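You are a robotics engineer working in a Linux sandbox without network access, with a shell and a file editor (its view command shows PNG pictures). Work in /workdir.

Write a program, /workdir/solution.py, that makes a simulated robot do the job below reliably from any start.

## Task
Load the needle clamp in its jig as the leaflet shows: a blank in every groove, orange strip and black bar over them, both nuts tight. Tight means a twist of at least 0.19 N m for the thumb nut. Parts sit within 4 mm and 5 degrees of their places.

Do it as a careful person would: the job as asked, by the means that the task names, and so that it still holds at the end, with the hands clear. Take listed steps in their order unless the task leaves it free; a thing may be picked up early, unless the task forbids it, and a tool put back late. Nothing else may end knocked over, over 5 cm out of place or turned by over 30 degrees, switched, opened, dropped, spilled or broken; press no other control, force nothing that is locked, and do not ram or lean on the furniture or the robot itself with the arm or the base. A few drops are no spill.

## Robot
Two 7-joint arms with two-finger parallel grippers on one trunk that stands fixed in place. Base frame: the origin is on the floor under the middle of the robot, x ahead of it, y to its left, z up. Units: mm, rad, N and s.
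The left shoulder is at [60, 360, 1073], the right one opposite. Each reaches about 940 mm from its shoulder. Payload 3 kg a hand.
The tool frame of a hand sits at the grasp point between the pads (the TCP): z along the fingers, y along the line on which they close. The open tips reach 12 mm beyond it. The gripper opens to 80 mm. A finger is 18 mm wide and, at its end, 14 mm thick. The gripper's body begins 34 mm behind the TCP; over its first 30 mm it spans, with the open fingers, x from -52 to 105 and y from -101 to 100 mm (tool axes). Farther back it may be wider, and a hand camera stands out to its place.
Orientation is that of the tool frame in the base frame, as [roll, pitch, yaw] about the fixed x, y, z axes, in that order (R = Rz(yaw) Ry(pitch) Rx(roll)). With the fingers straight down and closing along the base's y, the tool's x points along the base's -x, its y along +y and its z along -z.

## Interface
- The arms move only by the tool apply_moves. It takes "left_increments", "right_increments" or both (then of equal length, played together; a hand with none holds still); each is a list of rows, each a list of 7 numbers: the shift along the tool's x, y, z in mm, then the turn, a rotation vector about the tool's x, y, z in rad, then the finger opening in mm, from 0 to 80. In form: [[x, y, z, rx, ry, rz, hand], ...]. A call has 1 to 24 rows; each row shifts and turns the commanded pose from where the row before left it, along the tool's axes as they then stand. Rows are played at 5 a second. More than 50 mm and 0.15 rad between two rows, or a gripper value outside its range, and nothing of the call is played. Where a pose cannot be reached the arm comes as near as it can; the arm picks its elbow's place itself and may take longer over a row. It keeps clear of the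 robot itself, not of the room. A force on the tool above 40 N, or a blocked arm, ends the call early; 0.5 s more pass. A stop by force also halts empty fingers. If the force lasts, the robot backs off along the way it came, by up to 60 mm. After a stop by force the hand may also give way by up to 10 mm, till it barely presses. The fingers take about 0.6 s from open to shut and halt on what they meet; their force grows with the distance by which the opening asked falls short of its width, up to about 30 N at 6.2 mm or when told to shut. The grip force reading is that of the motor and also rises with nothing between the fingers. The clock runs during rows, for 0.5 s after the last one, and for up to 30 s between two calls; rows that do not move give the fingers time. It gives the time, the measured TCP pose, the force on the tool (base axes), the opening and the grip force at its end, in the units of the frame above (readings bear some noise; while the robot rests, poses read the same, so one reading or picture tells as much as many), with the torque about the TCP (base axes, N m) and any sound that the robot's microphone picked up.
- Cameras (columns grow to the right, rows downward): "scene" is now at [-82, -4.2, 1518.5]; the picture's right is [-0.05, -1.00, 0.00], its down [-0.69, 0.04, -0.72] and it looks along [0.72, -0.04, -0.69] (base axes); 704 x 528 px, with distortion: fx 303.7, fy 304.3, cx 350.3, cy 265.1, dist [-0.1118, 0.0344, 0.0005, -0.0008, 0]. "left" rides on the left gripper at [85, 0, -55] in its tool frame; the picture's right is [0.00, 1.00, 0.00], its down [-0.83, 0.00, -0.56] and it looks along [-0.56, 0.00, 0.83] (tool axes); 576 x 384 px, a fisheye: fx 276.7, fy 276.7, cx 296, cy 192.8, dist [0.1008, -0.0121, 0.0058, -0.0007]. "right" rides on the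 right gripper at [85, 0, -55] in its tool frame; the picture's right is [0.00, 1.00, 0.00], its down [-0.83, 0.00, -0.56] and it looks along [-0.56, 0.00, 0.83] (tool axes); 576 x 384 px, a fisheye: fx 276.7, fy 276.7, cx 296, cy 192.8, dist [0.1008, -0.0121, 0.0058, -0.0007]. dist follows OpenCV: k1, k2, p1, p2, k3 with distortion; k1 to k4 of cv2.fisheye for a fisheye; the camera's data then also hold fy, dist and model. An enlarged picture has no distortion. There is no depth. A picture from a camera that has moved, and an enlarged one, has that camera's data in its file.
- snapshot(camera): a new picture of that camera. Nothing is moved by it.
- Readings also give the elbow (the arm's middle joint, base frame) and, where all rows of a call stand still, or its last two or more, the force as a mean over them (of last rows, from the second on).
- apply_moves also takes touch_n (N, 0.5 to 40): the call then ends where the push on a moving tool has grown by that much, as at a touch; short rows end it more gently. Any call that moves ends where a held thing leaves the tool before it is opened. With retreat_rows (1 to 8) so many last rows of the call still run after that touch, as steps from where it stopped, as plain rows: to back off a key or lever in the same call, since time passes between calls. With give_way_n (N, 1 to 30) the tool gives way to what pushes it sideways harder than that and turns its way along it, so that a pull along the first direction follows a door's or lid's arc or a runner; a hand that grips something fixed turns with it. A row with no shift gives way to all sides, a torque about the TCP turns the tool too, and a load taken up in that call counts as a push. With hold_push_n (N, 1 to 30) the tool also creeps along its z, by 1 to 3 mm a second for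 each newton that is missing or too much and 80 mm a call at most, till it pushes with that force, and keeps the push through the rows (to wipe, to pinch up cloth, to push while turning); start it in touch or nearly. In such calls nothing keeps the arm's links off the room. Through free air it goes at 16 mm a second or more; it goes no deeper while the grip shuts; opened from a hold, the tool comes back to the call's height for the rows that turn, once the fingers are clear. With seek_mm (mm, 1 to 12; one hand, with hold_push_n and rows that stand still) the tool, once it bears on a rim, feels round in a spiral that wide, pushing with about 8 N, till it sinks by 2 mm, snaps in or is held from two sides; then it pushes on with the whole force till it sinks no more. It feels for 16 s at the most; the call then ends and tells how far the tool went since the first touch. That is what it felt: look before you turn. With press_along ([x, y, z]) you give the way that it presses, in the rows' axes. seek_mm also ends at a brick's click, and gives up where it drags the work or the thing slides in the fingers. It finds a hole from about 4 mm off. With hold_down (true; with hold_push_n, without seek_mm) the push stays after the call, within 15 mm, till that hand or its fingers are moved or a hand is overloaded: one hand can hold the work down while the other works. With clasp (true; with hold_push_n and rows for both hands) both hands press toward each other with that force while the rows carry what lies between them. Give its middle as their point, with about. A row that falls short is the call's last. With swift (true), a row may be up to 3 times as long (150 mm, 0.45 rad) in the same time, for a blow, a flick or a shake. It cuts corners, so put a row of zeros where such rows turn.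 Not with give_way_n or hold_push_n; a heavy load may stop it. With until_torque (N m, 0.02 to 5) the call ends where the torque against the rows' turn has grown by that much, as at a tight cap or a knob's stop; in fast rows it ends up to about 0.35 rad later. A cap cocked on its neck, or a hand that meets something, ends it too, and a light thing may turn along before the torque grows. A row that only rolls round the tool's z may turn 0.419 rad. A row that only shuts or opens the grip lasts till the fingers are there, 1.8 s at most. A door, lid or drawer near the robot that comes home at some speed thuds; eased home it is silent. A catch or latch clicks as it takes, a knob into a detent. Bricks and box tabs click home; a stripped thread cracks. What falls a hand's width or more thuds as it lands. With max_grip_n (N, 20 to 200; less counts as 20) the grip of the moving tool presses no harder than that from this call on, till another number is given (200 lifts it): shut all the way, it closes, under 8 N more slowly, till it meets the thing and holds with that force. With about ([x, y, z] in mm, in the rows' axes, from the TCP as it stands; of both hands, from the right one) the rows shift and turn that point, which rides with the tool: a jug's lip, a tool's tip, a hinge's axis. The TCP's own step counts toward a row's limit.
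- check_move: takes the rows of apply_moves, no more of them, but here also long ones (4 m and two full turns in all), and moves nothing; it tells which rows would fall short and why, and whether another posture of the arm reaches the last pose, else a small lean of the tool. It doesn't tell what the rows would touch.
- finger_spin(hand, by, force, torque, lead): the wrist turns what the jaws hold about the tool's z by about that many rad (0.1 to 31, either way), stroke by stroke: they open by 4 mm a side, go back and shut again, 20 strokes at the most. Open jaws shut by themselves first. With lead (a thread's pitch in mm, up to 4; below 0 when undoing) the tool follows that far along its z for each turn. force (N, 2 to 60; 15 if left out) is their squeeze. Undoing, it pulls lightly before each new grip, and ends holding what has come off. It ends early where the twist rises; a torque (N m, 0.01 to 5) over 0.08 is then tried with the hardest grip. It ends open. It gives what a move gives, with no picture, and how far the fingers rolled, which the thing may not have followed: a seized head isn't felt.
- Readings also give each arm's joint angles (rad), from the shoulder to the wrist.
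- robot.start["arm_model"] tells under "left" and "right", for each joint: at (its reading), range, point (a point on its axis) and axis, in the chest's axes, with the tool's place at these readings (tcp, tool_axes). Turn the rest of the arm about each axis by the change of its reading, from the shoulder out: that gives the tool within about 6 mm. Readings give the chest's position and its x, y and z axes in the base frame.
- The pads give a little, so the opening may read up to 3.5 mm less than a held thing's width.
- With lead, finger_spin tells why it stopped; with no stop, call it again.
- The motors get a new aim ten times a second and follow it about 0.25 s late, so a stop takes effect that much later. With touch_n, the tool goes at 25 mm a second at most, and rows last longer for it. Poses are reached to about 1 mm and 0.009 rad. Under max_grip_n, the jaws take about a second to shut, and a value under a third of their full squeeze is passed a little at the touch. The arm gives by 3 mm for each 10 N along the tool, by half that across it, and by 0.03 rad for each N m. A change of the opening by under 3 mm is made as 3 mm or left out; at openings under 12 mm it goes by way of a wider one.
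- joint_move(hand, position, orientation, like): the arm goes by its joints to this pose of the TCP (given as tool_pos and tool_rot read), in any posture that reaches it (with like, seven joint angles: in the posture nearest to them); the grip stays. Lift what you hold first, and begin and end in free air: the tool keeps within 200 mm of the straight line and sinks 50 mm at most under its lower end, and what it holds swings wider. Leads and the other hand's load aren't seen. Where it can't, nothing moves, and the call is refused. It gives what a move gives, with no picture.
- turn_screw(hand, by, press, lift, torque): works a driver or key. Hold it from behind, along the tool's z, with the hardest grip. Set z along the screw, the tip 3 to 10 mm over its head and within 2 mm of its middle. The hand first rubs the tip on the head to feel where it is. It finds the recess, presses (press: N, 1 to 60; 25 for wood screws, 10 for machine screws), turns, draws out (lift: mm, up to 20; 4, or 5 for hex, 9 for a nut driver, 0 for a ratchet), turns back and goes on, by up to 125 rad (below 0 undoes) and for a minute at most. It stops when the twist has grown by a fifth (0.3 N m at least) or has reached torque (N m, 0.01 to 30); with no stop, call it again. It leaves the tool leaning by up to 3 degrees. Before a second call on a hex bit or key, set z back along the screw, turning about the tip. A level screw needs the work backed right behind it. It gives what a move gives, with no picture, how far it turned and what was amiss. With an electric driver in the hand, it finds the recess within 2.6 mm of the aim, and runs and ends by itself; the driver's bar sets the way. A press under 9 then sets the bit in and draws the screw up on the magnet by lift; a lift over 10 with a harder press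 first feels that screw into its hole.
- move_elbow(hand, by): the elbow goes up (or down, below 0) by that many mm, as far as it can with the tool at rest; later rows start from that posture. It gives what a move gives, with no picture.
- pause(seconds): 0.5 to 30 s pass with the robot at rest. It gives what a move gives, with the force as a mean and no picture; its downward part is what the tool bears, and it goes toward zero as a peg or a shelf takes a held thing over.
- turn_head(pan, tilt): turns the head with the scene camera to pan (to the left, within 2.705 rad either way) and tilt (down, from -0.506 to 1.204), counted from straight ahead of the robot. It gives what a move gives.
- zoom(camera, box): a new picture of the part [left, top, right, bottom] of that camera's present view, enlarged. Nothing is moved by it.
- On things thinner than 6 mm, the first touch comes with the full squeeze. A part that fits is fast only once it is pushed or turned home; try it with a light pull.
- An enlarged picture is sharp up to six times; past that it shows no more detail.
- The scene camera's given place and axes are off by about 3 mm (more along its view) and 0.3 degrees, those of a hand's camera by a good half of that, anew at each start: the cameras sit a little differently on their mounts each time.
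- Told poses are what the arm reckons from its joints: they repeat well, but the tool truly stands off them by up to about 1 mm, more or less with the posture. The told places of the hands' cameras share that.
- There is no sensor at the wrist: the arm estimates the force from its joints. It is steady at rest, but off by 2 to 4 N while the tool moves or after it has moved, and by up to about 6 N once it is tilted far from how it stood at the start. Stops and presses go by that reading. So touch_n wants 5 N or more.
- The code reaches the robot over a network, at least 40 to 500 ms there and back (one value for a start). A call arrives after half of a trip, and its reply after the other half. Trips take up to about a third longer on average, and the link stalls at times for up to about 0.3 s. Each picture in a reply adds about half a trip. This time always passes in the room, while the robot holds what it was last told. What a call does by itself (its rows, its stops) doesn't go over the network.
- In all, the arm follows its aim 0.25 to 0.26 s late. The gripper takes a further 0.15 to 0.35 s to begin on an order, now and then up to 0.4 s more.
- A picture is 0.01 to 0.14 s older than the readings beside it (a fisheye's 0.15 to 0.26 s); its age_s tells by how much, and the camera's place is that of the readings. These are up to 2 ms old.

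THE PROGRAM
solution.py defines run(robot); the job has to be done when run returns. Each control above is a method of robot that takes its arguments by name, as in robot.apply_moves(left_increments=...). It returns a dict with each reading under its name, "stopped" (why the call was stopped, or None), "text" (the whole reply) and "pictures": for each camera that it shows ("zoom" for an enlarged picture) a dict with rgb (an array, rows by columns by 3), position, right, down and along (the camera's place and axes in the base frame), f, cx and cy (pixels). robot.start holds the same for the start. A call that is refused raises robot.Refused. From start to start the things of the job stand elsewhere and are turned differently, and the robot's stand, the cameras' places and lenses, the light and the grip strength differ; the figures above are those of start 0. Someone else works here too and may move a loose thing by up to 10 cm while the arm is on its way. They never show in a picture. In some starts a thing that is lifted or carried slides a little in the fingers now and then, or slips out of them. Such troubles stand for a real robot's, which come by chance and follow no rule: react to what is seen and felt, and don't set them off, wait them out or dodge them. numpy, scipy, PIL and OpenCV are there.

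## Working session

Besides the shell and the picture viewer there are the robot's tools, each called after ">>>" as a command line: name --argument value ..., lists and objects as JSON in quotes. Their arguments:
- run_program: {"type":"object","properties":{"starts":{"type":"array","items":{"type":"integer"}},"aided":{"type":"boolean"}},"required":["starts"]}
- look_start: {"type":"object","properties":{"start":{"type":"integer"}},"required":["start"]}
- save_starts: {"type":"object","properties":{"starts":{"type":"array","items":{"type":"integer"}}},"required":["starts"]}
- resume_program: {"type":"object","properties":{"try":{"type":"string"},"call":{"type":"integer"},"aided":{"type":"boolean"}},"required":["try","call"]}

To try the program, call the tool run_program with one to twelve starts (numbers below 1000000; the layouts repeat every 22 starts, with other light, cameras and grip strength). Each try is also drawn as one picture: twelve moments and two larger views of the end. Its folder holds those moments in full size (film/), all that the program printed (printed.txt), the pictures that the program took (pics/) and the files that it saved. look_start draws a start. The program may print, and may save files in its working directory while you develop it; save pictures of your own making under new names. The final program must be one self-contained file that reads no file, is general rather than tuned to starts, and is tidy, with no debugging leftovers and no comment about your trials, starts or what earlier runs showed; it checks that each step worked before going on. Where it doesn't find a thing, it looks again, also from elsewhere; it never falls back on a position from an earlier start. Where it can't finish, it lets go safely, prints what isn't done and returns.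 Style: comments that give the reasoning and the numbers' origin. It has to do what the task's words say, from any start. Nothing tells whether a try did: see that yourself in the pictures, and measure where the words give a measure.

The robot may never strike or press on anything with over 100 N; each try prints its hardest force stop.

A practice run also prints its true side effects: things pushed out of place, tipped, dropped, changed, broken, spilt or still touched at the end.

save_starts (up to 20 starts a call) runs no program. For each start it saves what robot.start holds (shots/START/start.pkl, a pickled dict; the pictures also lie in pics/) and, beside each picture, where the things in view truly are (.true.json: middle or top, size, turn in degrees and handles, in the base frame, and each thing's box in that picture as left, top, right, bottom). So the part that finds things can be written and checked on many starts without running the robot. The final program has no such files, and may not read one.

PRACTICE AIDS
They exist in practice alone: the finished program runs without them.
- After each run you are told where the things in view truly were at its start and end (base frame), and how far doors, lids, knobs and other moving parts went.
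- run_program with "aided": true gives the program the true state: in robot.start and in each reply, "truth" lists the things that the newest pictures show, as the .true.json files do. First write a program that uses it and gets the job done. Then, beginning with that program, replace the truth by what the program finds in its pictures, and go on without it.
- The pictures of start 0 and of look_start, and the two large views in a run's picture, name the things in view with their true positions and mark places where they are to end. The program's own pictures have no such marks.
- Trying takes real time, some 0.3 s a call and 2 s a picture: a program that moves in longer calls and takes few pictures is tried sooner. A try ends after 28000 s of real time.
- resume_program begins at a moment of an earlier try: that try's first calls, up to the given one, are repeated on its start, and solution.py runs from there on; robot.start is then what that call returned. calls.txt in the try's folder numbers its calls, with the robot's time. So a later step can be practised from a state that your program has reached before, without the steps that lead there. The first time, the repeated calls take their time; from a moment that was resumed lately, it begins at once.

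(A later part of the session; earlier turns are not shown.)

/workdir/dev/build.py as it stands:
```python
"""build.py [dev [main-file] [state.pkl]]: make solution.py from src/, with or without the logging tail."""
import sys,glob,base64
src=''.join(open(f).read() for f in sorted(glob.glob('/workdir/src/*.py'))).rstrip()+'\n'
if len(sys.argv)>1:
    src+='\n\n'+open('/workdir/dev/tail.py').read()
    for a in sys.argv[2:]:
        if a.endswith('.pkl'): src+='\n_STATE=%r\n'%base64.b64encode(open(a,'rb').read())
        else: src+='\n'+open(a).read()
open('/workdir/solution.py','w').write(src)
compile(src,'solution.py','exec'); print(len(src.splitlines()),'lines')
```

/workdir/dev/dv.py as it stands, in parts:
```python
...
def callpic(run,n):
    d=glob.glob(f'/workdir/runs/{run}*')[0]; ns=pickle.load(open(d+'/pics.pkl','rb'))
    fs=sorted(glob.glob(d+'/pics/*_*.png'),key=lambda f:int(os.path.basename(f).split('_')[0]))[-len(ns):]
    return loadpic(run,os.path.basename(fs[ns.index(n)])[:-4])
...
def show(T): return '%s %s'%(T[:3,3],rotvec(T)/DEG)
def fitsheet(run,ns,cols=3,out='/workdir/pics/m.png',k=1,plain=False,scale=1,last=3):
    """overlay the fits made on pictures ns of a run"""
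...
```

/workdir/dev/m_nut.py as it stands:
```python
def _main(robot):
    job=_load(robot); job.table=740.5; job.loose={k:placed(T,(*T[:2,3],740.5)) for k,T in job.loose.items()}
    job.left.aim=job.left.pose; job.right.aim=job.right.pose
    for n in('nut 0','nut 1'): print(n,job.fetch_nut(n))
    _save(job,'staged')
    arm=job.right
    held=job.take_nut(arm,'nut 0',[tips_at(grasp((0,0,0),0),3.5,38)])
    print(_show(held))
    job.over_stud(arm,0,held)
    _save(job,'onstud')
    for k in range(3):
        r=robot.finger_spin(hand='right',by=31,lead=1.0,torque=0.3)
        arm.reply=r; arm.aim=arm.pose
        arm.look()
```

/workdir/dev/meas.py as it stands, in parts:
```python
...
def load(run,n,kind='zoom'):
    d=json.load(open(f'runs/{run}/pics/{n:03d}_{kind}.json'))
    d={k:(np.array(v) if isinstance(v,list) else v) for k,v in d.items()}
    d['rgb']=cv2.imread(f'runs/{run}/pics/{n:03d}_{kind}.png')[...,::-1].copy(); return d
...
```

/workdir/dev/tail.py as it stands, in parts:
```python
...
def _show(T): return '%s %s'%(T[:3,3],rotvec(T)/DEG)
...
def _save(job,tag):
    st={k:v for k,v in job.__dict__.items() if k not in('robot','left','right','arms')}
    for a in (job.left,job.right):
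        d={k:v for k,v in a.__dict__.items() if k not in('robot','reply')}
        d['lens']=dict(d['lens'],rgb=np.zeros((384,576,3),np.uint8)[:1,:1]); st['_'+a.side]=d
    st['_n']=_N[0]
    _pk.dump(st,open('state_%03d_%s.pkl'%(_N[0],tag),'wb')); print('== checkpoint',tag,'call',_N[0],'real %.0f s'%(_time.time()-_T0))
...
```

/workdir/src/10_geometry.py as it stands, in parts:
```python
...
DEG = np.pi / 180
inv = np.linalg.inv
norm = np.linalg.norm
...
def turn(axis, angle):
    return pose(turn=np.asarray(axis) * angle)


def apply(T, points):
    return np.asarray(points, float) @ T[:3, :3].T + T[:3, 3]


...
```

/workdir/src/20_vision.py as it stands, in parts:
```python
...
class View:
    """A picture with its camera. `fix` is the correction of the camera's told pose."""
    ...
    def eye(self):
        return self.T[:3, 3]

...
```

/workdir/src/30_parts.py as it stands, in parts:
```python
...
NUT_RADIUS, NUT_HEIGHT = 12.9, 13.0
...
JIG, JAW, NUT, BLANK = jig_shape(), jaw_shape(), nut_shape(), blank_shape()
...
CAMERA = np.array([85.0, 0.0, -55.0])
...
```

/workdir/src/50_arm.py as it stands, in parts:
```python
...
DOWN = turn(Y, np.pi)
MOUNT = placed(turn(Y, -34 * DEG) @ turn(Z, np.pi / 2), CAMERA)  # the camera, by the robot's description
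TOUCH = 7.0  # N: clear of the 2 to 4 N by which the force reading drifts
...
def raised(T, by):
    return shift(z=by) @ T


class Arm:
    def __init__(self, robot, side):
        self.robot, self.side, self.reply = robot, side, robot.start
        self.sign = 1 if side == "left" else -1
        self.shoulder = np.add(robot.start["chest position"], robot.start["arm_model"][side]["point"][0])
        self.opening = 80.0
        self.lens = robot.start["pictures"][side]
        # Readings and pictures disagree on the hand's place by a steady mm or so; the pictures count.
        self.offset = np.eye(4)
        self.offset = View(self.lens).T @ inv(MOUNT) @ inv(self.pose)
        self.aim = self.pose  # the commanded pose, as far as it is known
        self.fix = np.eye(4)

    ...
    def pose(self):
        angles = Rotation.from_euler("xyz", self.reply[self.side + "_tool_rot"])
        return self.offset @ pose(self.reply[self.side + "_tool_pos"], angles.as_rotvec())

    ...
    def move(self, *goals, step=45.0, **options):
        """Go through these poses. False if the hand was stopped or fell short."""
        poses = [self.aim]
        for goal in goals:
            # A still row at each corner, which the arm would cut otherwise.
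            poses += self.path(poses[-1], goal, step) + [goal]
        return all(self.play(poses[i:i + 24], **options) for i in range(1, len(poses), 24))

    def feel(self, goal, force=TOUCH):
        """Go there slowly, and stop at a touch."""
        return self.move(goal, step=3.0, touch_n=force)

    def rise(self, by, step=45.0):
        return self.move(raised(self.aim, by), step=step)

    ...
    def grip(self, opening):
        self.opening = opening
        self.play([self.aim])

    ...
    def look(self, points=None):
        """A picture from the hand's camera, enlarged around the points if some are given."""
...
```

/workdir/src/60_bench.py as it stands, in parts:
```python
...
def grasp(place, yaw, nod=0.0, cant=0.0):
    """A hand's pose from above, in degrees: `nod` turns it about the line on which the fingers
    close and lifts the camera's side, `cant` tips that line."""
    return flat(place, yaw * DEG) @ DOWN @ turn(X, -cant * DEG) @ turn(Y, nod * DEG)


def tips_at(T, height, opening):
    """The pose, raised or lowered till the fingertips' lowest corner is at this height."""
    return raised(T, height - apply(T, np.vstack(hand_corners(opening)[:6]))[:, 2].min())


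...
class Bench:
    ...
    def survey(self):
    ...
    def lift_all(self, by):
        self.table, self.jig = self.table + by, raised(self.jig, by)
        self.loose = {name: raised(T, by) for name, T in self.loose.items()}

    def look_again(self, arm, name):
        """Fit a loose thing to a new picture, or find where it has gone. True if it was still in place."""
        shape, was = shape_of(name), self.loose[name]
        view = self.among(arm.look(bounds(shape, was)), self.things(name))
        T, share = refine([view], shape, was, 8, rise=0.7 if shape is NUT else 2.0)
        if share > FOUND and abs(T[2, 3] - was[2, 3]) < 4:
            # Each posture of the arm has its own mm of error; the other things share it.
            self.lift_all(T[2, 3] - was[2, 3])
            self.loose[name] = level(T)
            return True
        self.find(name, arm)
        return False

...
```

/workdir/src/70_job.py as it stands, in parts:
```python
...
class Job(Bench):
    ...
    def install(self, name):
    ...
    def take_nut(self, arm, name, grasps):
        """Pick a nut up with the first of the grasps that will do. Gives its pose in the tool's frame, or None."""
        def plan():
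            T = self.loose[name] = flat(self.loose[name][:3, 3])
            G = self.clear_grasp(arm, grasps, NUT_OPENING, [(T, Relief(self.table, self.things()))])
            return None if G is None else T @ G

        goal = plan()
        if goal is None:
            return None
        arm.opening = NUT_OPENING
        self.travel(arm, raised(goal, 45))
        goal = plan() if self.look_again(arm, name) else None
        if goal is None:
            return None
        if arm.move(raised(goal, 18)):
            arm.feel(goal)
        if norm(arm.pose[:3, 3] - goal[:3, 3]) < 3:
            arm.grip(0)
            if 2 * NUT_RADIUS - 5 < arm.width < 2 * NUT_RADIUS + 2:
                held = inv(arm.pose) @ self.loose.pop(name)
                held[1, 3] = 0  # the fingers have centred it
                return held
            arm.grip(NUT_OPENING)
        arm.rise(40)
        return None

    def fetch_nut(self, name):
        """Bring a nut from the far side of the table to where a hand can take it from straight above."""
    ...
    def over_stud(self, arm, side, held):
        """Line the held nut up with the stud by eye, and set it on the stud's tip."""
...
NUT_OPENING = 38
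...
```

>>> resume_program --try "009_start0" --call 78

```text
start 0: the program crashed; ended at 133 s after 12 calls; force stops 0; side effects: none; picture: runs/010_start0/film.png
truly, at the start (base frame, mm): grooved clamp jaw middle [639.0, -316.0, 761.0], turned -78.0 degrees; needle blank middle [709.0, 307.0, 762.0], turned -90.0 degrees; needle blank middle [710.0, 289.0, 762.0], turned -90.0 degrees; needle blank middle [711.0, 271.0, 762.0], turned -90.0 degrees; needle blank middle [708.0, 253.0, 762.0], turned -90.0 degrees; needle blank middle [709.0, 235.0, 762.0], turned -90.0 degrees; needle blank middle [710.0, 217.0, 762.0], turned -90.0 degrees; needle blank middle [708.0, 199.0, 762.0], turned -90.0 degrees; needle blank middle [709.0, 181.0, 762.0], turned -90.0 degrees; needle blank middle [710.0, 163.0, 762.0], turned -90.0 degrees; needle blank middle [708.0, 145.0, 762.0], turned -90.0 degrees; pressure strip middle [748.0, -381.0, 763.0], turned -95.0 degrees; clamp bar middle [807.0, -386.0, 765.0], turned -95.0 degrees; thumb nut middle [877.0, -288.0, 746.0], turned -110.0 degrees; thumb nut middle [899.0, -339.0, 746.0], turned -83.0 degrees; blank pallet middle [709.0, 226.0, 752.0], turned -90.0 degrees
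truly, at the end (base frame, mm): grooved clamp jaw middle [816.0, -50.0, 771.0], turned -90.0 degrees; needle blank middle [709.0, 307.0, 762.0], turned -90.0 degrees; needle blank middle [710.0, 289.0, 762.0], turned -90.0 degrees; needle blank middle [711.0, 271.0, 762.0], turned -90.0 degrees; needle blank middle [708.0, 253.0, 762.0], turned -90.0 degrees; needle blank middle [709.0, 235.0, 762.0], turned -90.0 degrees; needle blank middle [710.0, 217.0, 762.0], turned -90.0 degrees; needle blank middle [708.0, 199.0, 762.0], turned -90.0 degrees; needle blank middle [709.0, 181.0, 762.0], turned -90.0 degrees; needle blank middle [710.0, 163.0, 762.0], turned -90.0 degrees; needle blank middle [708.0, 145.0, 762.0], turned -90.0 degrees; pressure strip middle [808.0, -49.0, 768.0], turned -90.0 degrees; clamp bar middle [807.0, -50.0, 776.0], turned -90.0 degrees; thumb nut middle [877.0, -288.0, 746.0], turned -110.0 degrees; thumb nut middle [899.0, -339.0, 746.0], turned -83.0 degrees; strip rest middle [777.0, -384.0, 750.0], turned -95.0 degrees
== checkpoint fetch_nut_nut0 call 78 real 65 s
#79 t116 apply_ r rows24  -> [ 698.4 -167.1  828.3] w38.9 g0 F[-1.9  1.6 -0.7] 
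#80 t121 apply_ r rows24  -> [ 801.3 -239.4  825.5] w38.9 g0 F[-1.3  2.3  0.6] 
#81 t123 apply_ r rows5  -> [ 870.6 -287.8  797.6] w38.9 g0 F[-1.1  1.3  1. ] 
   fit NUT [82] [ 875.3  -287.95  738.94] [-0.   -0.09 -0.  ] q0.94 moved [ 0.38 -0.09 -0.56]
#83 t124 apply_ r rows2  -> [ 870.2 -287.8  769.6] w38.9 g0 F[-1.6  0.6  0.2] 
#84 t126 apply_ r rows7 {'touch_n': 7.0} -> [ 870.  -286.9  755.9] w38.9 g0 F[-1.4 -0.8 -0.3] stopped in row 7 (right hand): the force on the tool changed by as much as was asked; the commanded pose now lies on the row's line, as far along as the tool got
#85 t127 apply_ r rows2  -> [ 870.8 -287.4  795.8] w38.9 g0 F[-1.4 -0.5 -0.4] 
nut 0 False
== checkpoint fetch_nut_nut1 call 85 real 75 s
#86 t129 apply_ r rows7  -> [ 892.9 -338.7  795.9] w38.9 g0 F[-2.6  0.   0.7] 
   fit NUT [87] [ 897.14 -338.52  739.16] [-0.01 -0.09 -0.  ] q0.92 moved [-0.16 -0.16 -0.78]
#88 t130 apply_ r rows2  -> [ 892.7 -338.4  769.1] w38.9 g0 F[-1.5  0.6 -1. ] 
#89 t132 apply_ r rows7 {'touch_n': 7.0} -> [ 892.  -337.8  755.6] w38.9 g0 F[-2.8  1.5  1.4] stopped in row 7 (right hand): the force on the tool changed by as much as was asked; the commanded pose now lies on the row's line, as far along as the tool got
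#90 t133 apply_ r rows2  -> [ 892.5 -337.5  795.3] w38.9 g0 F[-2.1  0.3  0.3] 
nut 1 False
== checkpoint staged call 90 real 80 s
real 80 s, cpu 1 s
Traceback (most recent call last):
  File "solution.py", line 1204, in run
    try: _main(_Spy(robot))
         ~~~~~^^^^^^^^^^^^^
  File "solution.py", line 1215, in _main
    print(_show(held))
          ~~~~~^^^^^^
  File "solution.py", line 1145, in _show
    def _show(T): return '%s %s'%(T[:3,3],rotvec(T)/DEG)
                                  ~^^^^^^
TypeError: 'NoneType' object is not subscriptable
```

```bash
cd /workdir; python - <<'E'
p='/workdir/src/70_job.py'; s=open(p).read()
s=s.replace('''        if arm.move(raised(goal, 18)):
            arm.feel(goal)
        if norm(arm.pose[:3, 3] - goal[:3, 3]) < 3:
            arm.grip(0)
            if 2 * NUT_RADIUS - 5 < arm.width < 2 * NUT_RADIUS + 2:
                held = inv(arm.pose) @ self.loose.pop(name)
''','''        # The fingertips feel for the table first, which sets the grip's height to a few tenths of a mm.
        floor = tips_at(goal, self.loose[name][2, 3], NUT_OPENING)
        if arm.move(raised(goal, 18)):
            arm.feel(raised(floor, -5))
        if abs(arm.pose[2, 3] - floor[2, 3]) < 3:
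            self.lift_all(arm.pose[2, 3] - floor[2, 3])
            arm.rise(goal[2, 3] - floor[2, 3])
            arm.grip(0)
            if 2 * NUT_RADIUS - 5 < arm.width < 2 * NUT_RADIUS + 2:
                held = inv(arm.pose) @ self.loose.pop(name)
''')
open(p,'w').write(s)
p='/workdir/src/60_bench.py'; s=open(p).read()
s=s.replace("rise=0.7 if shape is NUT else 2.0)","rise=0 if shape is NUT else 2.0)")
open(p,'w').write(s)
E
python dev/build.py dev dev/m_nut.py runs/009_start0/state_078_flats.pkl
```

```text
1227 lines
```

>>> resume_program --try "009_start0" --call 78

```text
start 0: the program crashed; ended at 134 s after 12 calls; force stops 0; side effects: none; picture: runs/011_start0/film.png
truly, at the start (base frame, mm): grooved clamp jaw middle [639.0, -316.0, 761.0], turned -78.0 degrees; needle blank middle [709.0, 307.0, 762.0], turned -90.0 degrees; needle blank middle [710.0, 289.0, 762.0], turned -90.0 degrees; needle blank middle [711.0, 271.0, 762.0], turned -90.0 degrees; needle blank middle [708.0, 253.0, 762.0], turned -90.0 degrees; needle blank middle [709.0, 235.0, 762.0], turned -90.0 degrees; needle blank middle [710.0, 217.0, 762.0], turned -90.0 degrees; needle blank middle [708.0, 199.0, 762.0], turned -90.0 degrees; needle blank middle [709.0, 181.0, 762.0], turned -90.0 degrees; needle blank middle [710.0, 163.0, 762.0], turned -90.0 degrees; needle blank middle [708.0, 145.0, 762.0], turned -90.0 degrees; pressure strip middle [748.0, -381.0, 763.0], turned -95.0 degrees; clamp bar middle [807.0, -386.0, 765.0], turned -95.0 degrees; thumb nut middle [877.0, -288.0, 746.0], turned -110.0 degrees; thumb nut middle [899.0, -339.0, 746.0], turned -83.0 degrees; blank pallet middle [709.0, 226.0, 752.0], turned -90.0 degrees
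truly, at the end (base frame, mm): grooved clamp jaw middle [816.0, -50.0, 771.0], turned -90.0 degrees; needle blank middle [709.0, 307.0, 762.0], turned -90.0 degrees; needle blank middle [710.0, 289.0, 762.0], turned -90.0 degrees; needle blank middle [711.0, 271.0, 762.0], turned -90.0 degrees; needle blank middle [708.0, 253.0, 762.0], turned -90.0 degrees; needle blank middle [709.0, 235.0, 762.0], turned -90.0 degrees; needle blank middle [710.0, 217.0, 762.0], turned -90.0 degrees; needle blank middle [708.0, 199.0, 762.0], turned -90.0 degrees; needle blank middle [709.0, 181.0, 762.0], turned -90.0 degrees; needle blank middle [710.0, 163.0, 762.0], turned -90.0 degrees; needle blank middle [708.0, 145.0, 762.0], turned -90.0 degrees; pressure strip middle [808.0, -49.0, 768.0], turned -90.0 degrees; clamp bar middle [807.0, -50.0, 776.0], turned -90.0 degrees; thumb nut middle [877.0, -288.0, 746.0], turned -110.0 degrees; thumb nut middle [899.0, -339.0, 746.0], turned -83.0 degrees; strip rest middle [777.0, -384.0, 750.0], turned -95.0 degrees
== checkpoint fetch_nut_nut0 call 78 real 0 s
#79 t116 apply_ r rows24  -> [ 698.8 -167.   827.9] w38.9 g0 F[-2.3  1.1 -0.3] 
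#80 t121 apply_ r rows24  -> [ 801.7 -238.4  825.4] w38.9 g0 F[-2.2  1.4 -0.4] 
#81 t123 apply_ r rows5  -> [ 870.7 -287.6  798.2] w38.9 g0 F[-1.8  0.8  0.4] 
   fit NUT [82] [ 876.08 -288.39  740.5 ] [ 0.   -0.13 -0.  ] q0.92 moved [0.15 0.47 0.  ]
#83 t124 apply_ r rows2  -> [ 870.3 -288.7  771. ] w38.9 g0 F[-1.5  0.6  0.1] 
#84 t126 apply_ r rows9 {'touch_n': 7.0} -> [ 870.6 -287.7  755.5] w38.9 g0 F[-2.2  0.6  0.2] stopped in row 8 (right hand): the force on the tool changed by as much as was asked; the commanded pose now lies on the row's line, as far along as the tool got
#85 t127 apply_ r rows2  -> [ 871.  -288.1  795. ] w38.9 g0 F[-1.8  0.4 -0.5] 
nut 0 False
== checkpoint fetch_nut_nut1 call 85 real 12 s
#86 t129 apply_ r rows7  -> [ 893.  -338.3  798. ] w38.9 g0 F[-2.4  0.  -0.3] 
   fit NUT [87] [ 897.57 -338.87  740.5 ] [-0.03 -0.14 -0.  ] q0.95 moved [0.27 0.49 0.  ]
#88 t130 apply_ r rows2  -> [ 892.2 -338.6  770.5] w38.9 g0 F[-0.4  1.8  0. ] 
#89 t133 apply_ r rows9 {'touch_n': 7.0} -> [ 893.  -338.   755.7] w38.9 g0 F[-1.9  1.5  1. ] stopped in row 8 (right hand): the force on the tool changed by as much as was asked; the commanded pose now lies on the row's line, as far along as the tool got
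#90 t134 apply_ r rows2  -> [ 892.9 -338.6  795.5] w38.9 g0 F[-2.2  0.9  0.6] 
nut 1 False
== checkpoint staged call 90 real 16 s
real 16 s, cpu 1 s
Traceback (most recent call last):
  File "solution.py", line 1208, in run
    try: _main(_Spy(robot))
         ~~~~~^^^^^^^^^^^^^
  File "solution.py", line 1219, in _main
    print(_show(held))
          ~~~~~^^^^^^
  File "solution.py", line 1149, in _show
    def _show(T): return '%s %s'%(T[:3,3],rotvec(T)/DEG)
                                  ~^^^^^^
TypeError: 'NoneType' object is not subscriptable
```

```bash
cd /workdir; cut -c1-520 runs/011*/printed.txt | sed 's/: the force on the tool changed.*//' | head -70
```

```text
== checkpoint fetch_nut_nut0 call 78 real 0 s
#79 t116 apply_ r rows24  -> [ 698.8 -167.   827.9] w38.9 g0 F[-2.3  1.1 -0.3] 
#80 t121 apply_ r rows24  -> [ 801.7 -238.4  825.4] w38.9 g0 F[-2.2  1.4 -0.4] 
#81 t123 apply_ r rows5  -> [ 870.7 -287.6  798.2] w38.9 g0 F[-1.8  0.8  0.4] 
   fit NUT [82] [ 876.08 -288.39  740.5 ] [ 0.   -0.13 -0.  ] q0.92 moved [0.15 0.47 0.  ]
#83 t124 apply_ r rows2  -> [ 870.3 -288.7  771. ] w38.9 g0 F[-1.5  0.6  0.1] 
#84 t126 apply_ r rows9 {'touch_n': 7.0} -> [ 870.6 -287.7  755.5] w38.9 g0 F[-2.2  0.6  0.2] stopped in row 8 (right hand)
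#85 t127 apply_ r rows2  -> [ 871.  -288.1  795. ] w38.9 g0 F[-1.8  0.4 -0.5] 
nut 0 False
== checkpoint fetch_nut_nut1 call 85 real 12 s
#86 t129 apply_ r rows7  -> [ 893.  -338.3  798. ] w38.9 g0 F[-2.4  0.  -0.3] 
   fit NUT [87] [ 897.57 -338.87  740.5 ] [-0.03 -0.14 -0.  ] q0.95 moved [0.27 0.49 0.  ]
#88 t130 apply_ r rows2  -> [ 892.2 -338.6  770.5] w38.9 g0 F[-0.4  1.8  0. ] 
#89 t133 apply_ r rows9 {'touch_n': 7.0} -> [ 893.  -338.   755.7] w38.9 g0 F[-1.9  1.5  1. ] stopped in row 8 (right hand)
#90 t134 apply_ r rows2  -> [ 892.9 -338.6  795.5] w38.9 g0 F[-2.2  0.9  0.6] 
nut 1 False
== checkpoint staged call 90 real 16 s
real 16 s, cpu 1 s
Traceback (most recent call last):
  File "solution.py", line 1208, in run
    try: _main(_Spy(robot))
         ~~~~~^^^^^^^^^^^^^
  File "solution.py", line 1219, in _main
    print(_show(held))
          ~~~~~^^^^^^
  File "solution.py", line 1149, in _show
    def _show(T): return '%s %s'%(T[:3,3],rotvec(T)/DEG)
                                  ~^^^^^^
TypeError: 'NoneType' object is not subscriptable
```

```bash
cd /workdir; python - <<'E'
exec(open('/workdir/dev/dv.py').read())
import re
st=pickle.load(open('runs/009_start0/state_078_flats.pkl','rb')); print(show(st['_right']['offset']),show(st['_right']['fix']),show(st['_left']['offset']),show(st['_left']['fix']))
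for run in ('009','011'):
  d=glob.glob(f'runs/{run}*')[0]
  pos={}
  for l in open(d+'/printed.txt'):
    m=re.match(r'#(\d+) t\d+ \w+ (\w).*?-> \[(.*?)\]',l)
    if m: pos[int(m[1])]=(m[2],np.array(m[3].split(),float))
  for n in pickle.load(open(d+'/pics.pkl','rb')):
    if n-1 in pos and pos[n-1][0]=='r':
        H=View(callpic(run,n)).T@inv(MOUNT); print(n,pos[n-1][1],H[:3,3]-pos[n-1][1], apply(st['_right']['offset'],pos[n-1][1])-pos[n-1][1],H[:3,0],H[:3,2])
E
```

```text
[ 5.24 -1.15 -1.25] [-0.06 -0.27 -0.02] [ 0.33  0.55 -1.18] [-0.03  0.03  0.07] [ 3.06 -1.63 -1.78] [-0.05 -0.19 -0.  ] [1.65 0.58 0.37] [-0.02  0.   -0.03]
3 [ 499.6 -249.7 1049.1] [  0.37 499.96   0.79] [ 0.3  -0.24  1.3 ] [-0.96 -0.   -0.27] [ 0.27 -0.   -0.96]
10 [689.6 -49.4 853.5] [-0.58 -0.54  0.87] [ 1.26 -0.49  1.99] [ 0.84 -0.01  0.55] [ 0.55  0.   -0.84]
13 [ 498.9 -329.4 1041.1] [  1.53 659.14   3.67] [ 0.31 -0.25  1.38] [-0.96  0.   -0.26] [ 0.26  0.01 -0.96]
23 [ 636.8 -315.7  830.1] [ 0.02 -1.03  1.05] [ 1.29 -0.5   2.01] [-0.2   0.87  0.45] [-0.11  0.43 -0.89]
32 [814.6 -49.4 780.1] [ 0.08 -0.78  1.23] [ 1.6  -0.6   2.57] [-0.01  0.89  0.45] [ 0.    0.45 -0.89]
34 [817.7 -52.3 778.5] [-0.39 -0.41  0.75] [ 1.6  -0.6   2.58] [-0.01  0.89  0.45] [ 0.    0.45 -0.89]
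36 [815.8 -49.4 780.1] [-0.04 -0.7   1.04] [ 1.6  -0.6   2.57] [-0.01  0.89  0.45] [ 0.    0.45 -0.89]
43 [816.6 -48.6 836.7] [-0.08 -0.44  0.87] [ 1.34 -0.54  2.57] [-0.01  0.89  0.45] [ 0.    0.45 -0.89]
45 [ 744.7 -380.9  848.9] [-0.25 -0.54  1.1 ] [ 1.19 -0.51  2.57] [0.08 0.94 0.34] [ 0.02  0.34 -0.94]
53 [806.8 -48.8 809.4] [-0.08 -0.59  0.97] [ 1.46 -0.57  2.53] [0.01 0.94 0.34] [ 0.    0.34 -0.94]
58 [807.4 -49.3 853.6] [ 0.02 -0.56  0.72] [ 1.26 -0.52  2.53] [-0.01  0.94  0.34] [-0.    0.34 -0.94]
60 [ 803.6 -385.   848.4] [ 0.08 -0.45  0.98] [ 1.19 -0.53  2.85] [0.07 0.94 0.34] [ 0.02  0.34 -0.94]
69 [806.3 -48.7 810.7] [-0.39 -0.58  1.03] [ 1.46 -0.57  2.53] [-0.    0.94  0.35] [-0.    0.35 -0.94]
71 [806.2 -48.6 812. ] [-0.13 -0.71  0.88] [ 1.45 -0.56  2.53] [-0.    0.94  0.34] [-0.    0.34 -0.94]
78 [806.  -48.1 856.6] [-0.12 -0.44  0.82] [ 1.24 -0.52  2.52] [-0.01  0.94  0.34] [ 0.    0.34 -0.94]
82 [ 870.7 -287.6  798.2] [-0.17 -0.6   0.97] [ 1.45 -0.6   3.06] [0.87 0.   0.49] [ 0.49 -0.   -0.87]
87 [ 893.  -338.3  798. ] [-0.44 -0.38  1.08] [ 1.43 -0.6   3.22] [0.87 0.   0.5 ] [ 0.5   0.   -0.87]
```

```bash
cd /workdir; python - <<'E'
p='/workdir/src/50_arm.py'; s=open(p).read()
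s=s.replace("turn(Y, -34 * DEG) @ turn(Z, np.pi / 2), CAMERA)  # the camera, by the robot's description","turn(Y, -34.2 * DEG) @ turn(Z, np.pi / 2), CAMERA)  # the camera, as the robot tells it")
s=s.replace('''        self.offset = np.eye(4)
        self.offset = View(self.lens).T @ inv(MOUNT) @ inv(self.pose)
''','''        self.offset = (View(self.lens).T @ inv(MOUNT))[:3, 3] - self.reply[side + "_tool_pos"]
''').replace('''return self.offset @ pose(self.reply[self.side + "_tool_pos"], angles.as_rotvec())''','''return pose(self.reply[self.side + "_tool_pos"] + self.offset, angles.as_rotvec())''')
open(p,'w').write(s)
E
cat > dev/m_nut.py <<'E'
def _main(robot):
    job=Job(robot); job.survey()
    for n in('jaw','strip','bar'): job.install(n)
    for n in('nut 0','nut 1'): print(n,job.fetch_nut(n))
    _save(job,'staged')
    arm=job.right
    held=job.take_nut(arm,'nut 0',[tips_at(grasp((0,0,0),0),3.5,38)])
    print(_show(held))
    job.over_stud(arm,0,held)
    _save(job,'onstud')
    for k in range(3):
        r=robot.finger_spin(hand='right',by=31,lead=1.0,torque=0.3)
        arm.reply=r; arm.aim=arm.pose
        arm.look()
E
python dev/build.py dev dev/m_nut.py
cat > dev/log.sh <<'E'
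#!/bin/bash
# log.sh RUN [from-pattern] [lines]
f=$(ls -d /workdir/runs/$1*|head -1)/printed.txt
sed 's/: the force on the tool changed.*//; s/ -> /  /; s/apply_ //' $f | awk -v p="${2:-.}" 'f||$0~p{f=1;print}' | cut -c1-${4:-420} | head -${3:-80}
E
chmod +x dev/log.sh
```

```text
1224 lines
```

>>> run_program --starts '[0]'

```text
start 0: the program ran to its end; ended at 353 s after 111 calls; force stops 0; side effects: none; picture: runs/012_start0/film.png
truly, at the start (base frame, mm): grooved clamp jaw middle [639.0, -316.0, 761.0], turned -78.0 degrees; needle blank middle [709.0, 307.0, 762.0], turned -90.0 degrees; needle blank middle [710.0, 289.0, 762.0], turned -90.0 degrees; needle blank middle [711.0, 271.0, 762.0], turned -90.0 degrees; needle blank middle [708.0, 253.0, 762.0], turned -90.0 degrees; needle blank middle [709.0, 235.0, 762.0], turned -90.0 degrees; needle blank middle [710.0, 217.0, 762.0], turned -90.0 degrees; needle blank middle [708.0, 199.0, 762.0], turned -90.0 degrees; needle blank middle [709.0, 181.0, 762.0], turned -90.0 degrees; needle blank middle [710.0, 163.0, 762.0], turned -90.0 degrees; needle blank middle [708.0, 145.0, 762.0], turned -90.0 degrees; pressure strip middle [748.0, -381.0, 763.0], turned -95.0 degrees; clamp bar middle [807.0, -386.0, 765.0], turned -95.0 degrees; thumb nut middle [877.0, -288.0, 746.0], turned -110.0 degrees; thumb nut middle [899.0, -339.0, 746.0], turned -83.0 degrees; blank pallet middle [709.0, 226.0, 752.0], turned -90.0 degrees
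truly, at the end (base frame, mm): grooved clamp jaw middle [816.0, -50.0, 771.0], turned -90.0 degrees; needle blank middle [709.0, 307.0, 762.0], turned -90.0 degrees; needle blank middle [710.0, 289.0, 762.0], turned -90.0 degrees; needle blank middle [711.0, 271.0, 762.0], turned -90.0 degrees; needle blank middle [708.0, 253.0, 762.0], turned -90.0 degrees; needle blank middle [709.0, 235.0, 762.0], turned -90.0 degrees; needle blank middle [710.0, 217.0, 762.0], turned -90.0 degrees; needle blank middle [708.0, 199.0, 762.0], turned -90.0 degrees; needle blank middle [709.0, 181.0, 762.0], turned -90.0 degrees; needle blank middle [710.0, 163.0, 762.0], turned -90.0 degrees; needle blank middle [708.0, 145.0, 762.0], turned -90.0 degrees; pressure strip middle [807.0, -50.0, 768.0], turned -90.0 degrees; clamp bar middle [806.0, -49.0, 776.0], turned -90.0 degrees; thumb nut middle [807.0, -160.0, 787.0], turned -129.0 degrees; thumb nut middle [637.0, 15.0, 746.0], turned -83.0 degrees; strip rest middle [778.0, -384.0, 750.0], turned -95.0 degrees
[ 0.86 -0.06 -0.34]
   fit shape [95] [816.43 -50.15 750.18] [ 0.09  0.34 -0.18] q0.84 moved [0.08 0.03 0.05]
   off [ -1.78  -0.22 -16.59] [-3.22 -0.07 16.23] [ -0.05 179.75   0.04]
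#96 t154 apply_ r rows2  -> [ 804.6 -158.9  824. ] w24.8 g30 F[-0.8  0.7  0.7] 
   fit NUT [97] [ 807.71 -159.2   808.42] [ 0.01 -0.03  0.04] q0.88 moved [ 0.91 -0.06 -0.36]
   fit shape [97] [816.48 -49.38 750.35] [ 0.1   0.3  -0.13] q0.86 moved [ 0.05 -0.22  0.16]
   off [ -0.52   0.47 -16.22] [-3.27 -0.06 16.25] [ -0.05 179.76   0.05]
#98 t156 apply_ r rows2  -> [ 803.8 -157.9  824.1] w24.8 g30 F[-1.4  0.   0.5] 
   fit NUT [99] [ 806.75 -158.03  808.44] [ 0.01 -0.04  0.02] q0.86 moved [ 0.93 -0.06 -0.37]
   fit shape [99] [816.41 -49.28 750.15] [ 0.07  0.31 -0.14] q0.85 moved [-0.08  0.1  -0.19]
   off [  0.36  -0.58 -16.38] [-3.29 -0.07 16.26] [ -0.05 179.77   0.04]
#100 t158 apply_ r rows2  -> [ 804.5 -158.9  823.5] w24.8 g30 F[ 0.1  1.6 -0.5] 
   fit NUT [101] [ 807.76 -159.24  808.05] [-0.01 -0.05  0.03] q0.88 moved [ 0.93 -0.06 -0.38]
   fit shape [101] [816.53 -49.3  750.19] [ 0.05  0.29 -0.12] q0.84 moved [ 0.12 -0.02  0.04]
   off [ -0.52   0.63 -15.9 ] [-3.29 -0.07 16.26] [ -0.05 179.76   0.05]
#102 t159 apply_ r rows2  -> [ 803.7 -157.6  823.6] w24.8 g30 F[-0.8  0.9 -0.3] 
   fit NUT [103] [ 806.58 -158.19  807.82] [ 0.01 -0.03  0.05] q0.87 moved [ 0.96 -0.06 -0.39]
   fit shape [103] [816.16 -49.39 749.84] [ 0.04  0.33 -0.11] q0.83 moved [ 0.13 -0.09 -0.35]
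   off [  0.36  -0.51 -16.  ] [-3.32 -0.06 16.28] [ -0.05 179.77   0.05]
#104 t161 apply_ r rows2  -> [ 804.6 -159.   824.4] w24.8 g30 F[-1.3  0.8 -1.5] 
#105 t163 apply_ r rows9 {'touch_n': 7.0} -> [ 804.2 -158.8  802.7] w24.5 g30 F[-0.8  1.6 -0.6] 
   sunk 4.487225890974969
== checkpoint onstud call 105 real 168 s
#106 t226 finger r rows0 {'by': 31, 'lead': 1.0, 'torque': 0.3} -> [ 806.2 -159.9  798.8] w38.9 g0 F[-1.4  1.5 -0.4] 
    TEXT fingers rolled: 17.279 | strokes: 7 torque [-0.24, 0.06, 0.08]
#108 t288 finger r rows0 {'by': 31, 'lead': 1.0, 'torque': 0.3} -> [ 806.2 -159.6  795.4] w38.9 g0 F[-1.7  1.3  0.1] 
    TEXT fingers rolled: 15.708 | strokes: 6 torque [-0.05, -0.02, 0.07]
#110 t353 finger r rows0 {'by': 31, 'lead': 1.0, 'torque': 0.3} -> [ 806.6 -159.3  794.8] w38.9 g0 F[-0.3  2.  -0.2] the twist at the wrist rose to the torque asked for
    TEXT fingers rolled: 11.886 | strokes: 6 | stopped: the twist at the wrist rose to the torque asked for torque [-0.28, 0.08, 0.04]
real 364 s, cpu 21 s
```

```bash
cd /workdir; dev/log.sh 012 install_jaw 200 200| grep -v '^#.*rows[0-9]*  *\[.*\] $' | head -60; echo; dev/log.sh 012 fetch_nut_nut0 40 150 | tail -32; python - <<'E'
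exec(open('/workdir/dev/dv.py').read())
fitsheet('012',[95,103,107,111],2,last=2,k=1.5)
E
```

```text
== checkpoint install_jaw call 21 real 42 s
   fit JAW [23] [ 638.39 -315.16  740.69] [-0.01 -0.09 12.44] q0.91 moved [0.06 0.46 0.75]
#25 t39 r rows10 {'touch_n': 7.0}  [ 638.2 -314.6  756.1] w63.0 g0 F[-0.2  1.5  1.2] 
   fit JAW [29] [816.17 -49.19 766.37] [-0.06 -0.29  0.09] q0.94 moved [ 0.07  0.41 -0.08]
   fit JIG [29] [816.66 -49.27 752.67] [ 0.04  0.07 -0.02] q0.88 moved [-0.03 -0.25  0.48]
   off [0.74 0.17 1.52] [-7.4   0.07 14.76] [111.94 112.08  26.55]
#31 t49 r rows7 {'touch_n': 9}  [816.4 -48.5 768.3] w51.8 g30 F[-1.5  0.8 -5.2] stopped in row 7 (right hand)
   fit JIG [34] [815.97 -49.51 751.8 ] [-0.14 -0.39 -0.02] q0.90 moved [-0.18 -0.24  0.62]
   fit JAW [34] [815.67 -48.8  751.39] [0.2  0.09 0.  ] q0.93 moved [-0.31  0.71 -0.4 ]
   seated off [-0.35  0.46 -1.36] [0.08 0.72 0.56]
== checkpoint install_strip call 34 real 66 s
   fit STRIP [36] [ 746.98 -380.32  761.45] [ 0.24 -0.   -4.56] q0.98 moved [ 0.37 -0.31  0.65]
#38 t58 r rows10 {'touch_n': 7.0}  [ 747.3 -380.1  774.1] w38.9 g0 F[-0.7  0.9  0. ] 
   fit STRIP [42] [805.78 -48.4  800.18] [-0.35 -0.26  0.01] q1.00 moved [-0.16 -0.    0.07]
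   fit shape [42] [815.82 -50.01 750.81] [ 0.04 -0.09 -0.03] q0.86 moved [-0.16  0.    0.87]
   off [0.75 0.95 1.2 ] [-4.5  -0.16 12.63] [116.48 116.46  20.3 ]
#44 t69 r rows11 {'touch_n': 9}  [806.9 -48.6 784.6] w27.4 g30 F[-1.   1.1  0.5] 
   fit shape [47] [815.92 -49.02 751.51] [ 0.29 -0.14  0.01] q0.89 moved [ 0.6 -0.   0.7]
   fit STRIP [47] [806.8  -48.53 767.13] [0.27 0.02 0.05] q0.96 moved [ 0.23 -0.13  0.44]
   seated off [ 0.21 -0.14  0.35] [ 0.27 -0.13  0.52]
== checkpoint install_bar call 47 real 83 s
   fit BAR [49] [ 807.04 -384.47  760.38] [ 0.15 -0.01 -4.56] q0.95 moved [-0.12 -0.56 -0.14]
#51 t78 r rows9 {'touch_n': 7.0}  [ 807.4 -384.3  774.4] w39.2 g0 F[-1.   1.2  1.7] 
   fit BAR [55] [807.18 -48.62 797.76] [ 0.59 -0.14 -0.21] q0.96 moved [ 0.05  0.   -1.09]
   fit shape [55] [815.81 -49.71 750.94] [ 0.05 -0.09 -0.02] q0.86 moved [-0.11 -0.2   0.57]
   off [1.16 0.46 3.32] [-5.47  0.05 14.97] [116.25 116.99  20.46]
   fit BAR [57] [806.1  -48.8  799.79] [-0.06 -0.11 -0.23] q0.95 moved [-0.02  0.    0.08]
   fit shape [57] [815.93 -49.34 751.15] [ 0.06 -0.05 -0.04] q0.89 moved [ 0.12 -0.13  0.21]
   off [0.96 0.19 0.61] [-5.44  0.03 14.9 ] [116.14 116.93  20.57]
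#59 t90 r rows11 {'touch_n': 9}  [806.8 -47.7 786.7] w27.7 g30 F[-1.1  2.2 -1. ] 
   fit shape [62] [815.85 -49.18 751.38] [ 0.27 -0.14 -0.01] q0.88 moved [-0.08  0.16  0.23]
   fit BAR [62] [806.65 -48.27 771.63] [-0.02 -0.2   0.25] q0.92 moved [ 0.15  0.3  -0.93]
   seated off [-0.36  0.24 -1.55] [ 0.66  0.41 -0.31]
== checkpoint fetch_nut_nut0 call 62 real 105 s
   fit NUT [66] [ 876.48 -287.98  741.38] [-0.01  0.02 -0.  ] q0.84 moved [-0.05 -0.23  0.  ]
#68 t109 r rows10 {'touch_n': 7.0}  [ 873.4 -287.6  755.7] w38.9 g0 F[-3.2  0.2  0.4] stopped in row 10 (right hand)
#72 t117 r rows5 {'touch_n': 7.0}  [633.1 -49.2 756.5] w24.8 g30 F[-0.9 -0.3  2.7] 
   fit NUT [75] [636.46 -49.85 741.73] [-0.01 -0.07 -0.  ] q0.76 moved [-0.4  0.3 -0. ]
nut 0 True
== checkpoint fetch_nut_nut1 call 75 real 125 s
   fit NUT [77] [ 898.39 -338.42  741.73] [ 0.01  0.01 -0.  ] q0.84 moved [ 0.08 -0.04  0.  ]
#79 t126 r rows9 {'touch_n': 7.0}  [ 895.3 -338.1  755.7] w37.8 g0 F[-5.  -1.2  2.6] stopped in row 9 (right hand)
#83 t134 r rows5 {'touch_n': 7.0}  [633.1  15.7 756.4] w24.8 g30 F[-1.7 -0.4  3.7] 
   fit NUT [86] [636.18  15.45 741.73] [-0.01 -0.07 -0.  ] q0.75 moved [ 0.31 -0.41 -0.  ]
nut 1 True
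== checkpoint staged call 86 real 139 s
   fit NUT [89] [634.1  -49.06 741.73] [ 0.01  0.03 -0.  ] q0.84 moved [-0.36 -0.2   0.  ]
#91 t148 r rows10 {'touch_n': 7.0}  [634.2 -48.3 752.7] w38.2 g0 F[0.7 0.9 0.9] stopped in row 10 (right hand)
[-0.1  0.  14.9] [ -0.05 179.77   0.04]
   fit NUT [95] [ 808.87 -159.27  808.65] [ 0.01 -0.04  0.  ] q0.87 moved [ 0.86 -0.06 -0.34]
   fit shape [95] [816.43 -50.15 750.18] [ 0.09  0.34 -0.18] q0.84 moved [0.08 0.03 0.05]
   off [ -1.78  -0.22 -16.59] [-3.22 -0.07 16.23] [ -0.05 179.75   0.04]
   fit NUT [97] [ 807.71 -159.2   808.42] [ 0.01 -0.03  0.04] q0.88 moved [ 0.91 -0.06 -0.36]
   fit shape [97] [816.48 -49.38 750.35] [ 0.1   0.3  -0.13] q0.86 moved [ 0.05 -0.22  0.16]
   off [ -0.52   0.47 -16.22] [-3.27 -0.06 16.25] [ -0.05 179.76   0.05]
   fit NUT [99] [ 806.75 -158.03  808.44] [ 0.01 -0.04  0.02] q0.86 moved [ 0.93 -0.06 -0.37]
   fit shape [99] [816.41 -49.28 750.15] [ 0.07  0.31 -0.14] q0.85 moved [-0.08  0.1  -0.19]
   off [  0.36  -0.58 -16.38] [-3.29 -0.07 16.26] [ -0.05 179.77   0.04]
   fit NUT [101] [ 807.76 -159.24  808.05] [-0.01 -0.05  0.03] q0.88 moved [ 0.93 -0.06 -0.38]
   fit shape [101] [816.53 -49.3  750.19] [ 0.05  0.29 -0.12] q0.84 moved [ 0.12 -0.02  0.04]

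#70 t111 r rows1   [ 873.5 -287.6  756.7] w24.8 g30 F[-3.1  0.7  0.5] 
#71 t115 r rows15   [632.9 -49.  764.2] w24.8 g30 F[-0.6  0.2  0.5] 
#72 t117 r rows5 {'touch_n': 7.0}  [633.1 -49.2 756.5] w24.8 g30 F[-0.9 -0.3  2.7] 
#73 t118 r rows1   [632.8 -49.4 755.3] w37.4 g0 F[-2.7  0.7  4.5] 
#74 t119 r rows3   [632.4 -49.6 799.9] w37.8 g0 F[-2.8  1.3  0.7] 
   fit NUT [75] [636.46 -49.85 741.73] [-0.01 -0.07 -0.  ] q0.76 moved [-0.4  0.3 -0. ]
nut 0 True
== checkpoint fetch_nut_nut1 call 75 real 125 s
#76 t122 r rows14   [ 897.6 -338.4  801.4] w37.8 g0 F[-2.   1.6  0.2] 
   fit NUT [77] [ 898.39 -338.42  741.73] [ 0.01  0.01 -0.  ] q0.84 moved [ 0.08 -0.04  0.  ]
#78 t124 r rows2   [ 895.1 -338.7  774.2] w37.8 g0 F[-0.9  0.8 -0.7] 
#79 t126 r rows9 {'touch_n': 7.0}  [ 895.3 -338.1  755.7] w37.8 g0 F[-5.  -1.2  2.6] stopped in row 9 (right hand)
#80 t127 r rows2   [ 895.3 -338.   756.6] w37.8 g0 F[-1.   0.1 -0.6] 
#81 t128 r rows1   [ 895.3 -338.1  756.5] w24.8 g30 F[-1.  -0.1 -0.6] 
#82 t132 r rows17   [632.7  15.7 763.9] w24.8 g30 F[-1.6  0.4  0.1] 
#83 t134 r rows5 {'touch_n': 7.0}  [633.1  15.7 756.4] w24.8 g30 F[-1.7 -0.4  3.7] 
#84 t135 r rows1   [632.3  15.3 755.5] w37.8 g0 F[-1.9 -0.2  2.3] 
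#85 t136 r rows3   [632.2  15.4 799.7] w38.2 g0 F[-2.9 -0.3 -1.5] 
   fit NUT [86] [636.18  15.45 741.73] [-0.01 -0.07 -0.  ] q0.75 moved [ 0.31 -0.41 -0.  ]
nut 1 True
== checkpoint staged call 86 real 139 s
#87 t142 r rows24   [635.7 -38.  825.1] w38.2 g0 F[-1.6  0.8  0.2] 
#88 t144 r rows8   [636.5 -50.  801.6] w38.2 g0 F[-0.2  0.4  0.4] 
   fit NUT [89] [634.1  -49.06 741.73] [ 0.01  0.03 -0.  ] q0.84 moved [-0.36 -0.2   0.  ]
#90 t145 r rows2   [633.9 -49.1 773.9] w38.2 g0 F[-1.1  0.2  0.7] 
#91 t148 r rows10 {'touch_n': 7.0}  [634.2 -48.3 752.7] w38.2 g0 F[0.7 0.9 0.9] stopped in row 10 (right hand)
#92 t149 r rows2   [634.1 -48.6 755.8] w38.2 g0 F[-1.3  2.8 -0.4] 
#93 t150 r rows1   [634.1 -48.6 755.6] w24.8 g30 F[-1.4  2.8 -0.4] 
[-0.1  0.  14.9] [ -0.05 179.77   0.04]
#94 t153 r rows9   [ 805.9 -159.1  824. ] w24.8 g30 F[-0.6  0.1  0.4] 
   fit NUT [95] [ 808.87 -159.27  808.65] [ 0.01 -0.04  0.  ] q0.87 moved [ 0.86 -0.06 -0.34]
   fit shape [95] [816.43 -50.15 750.18] [ 0.09  0.34 -0.18] q0.84 moved [0.08 0.03 0.05]
```

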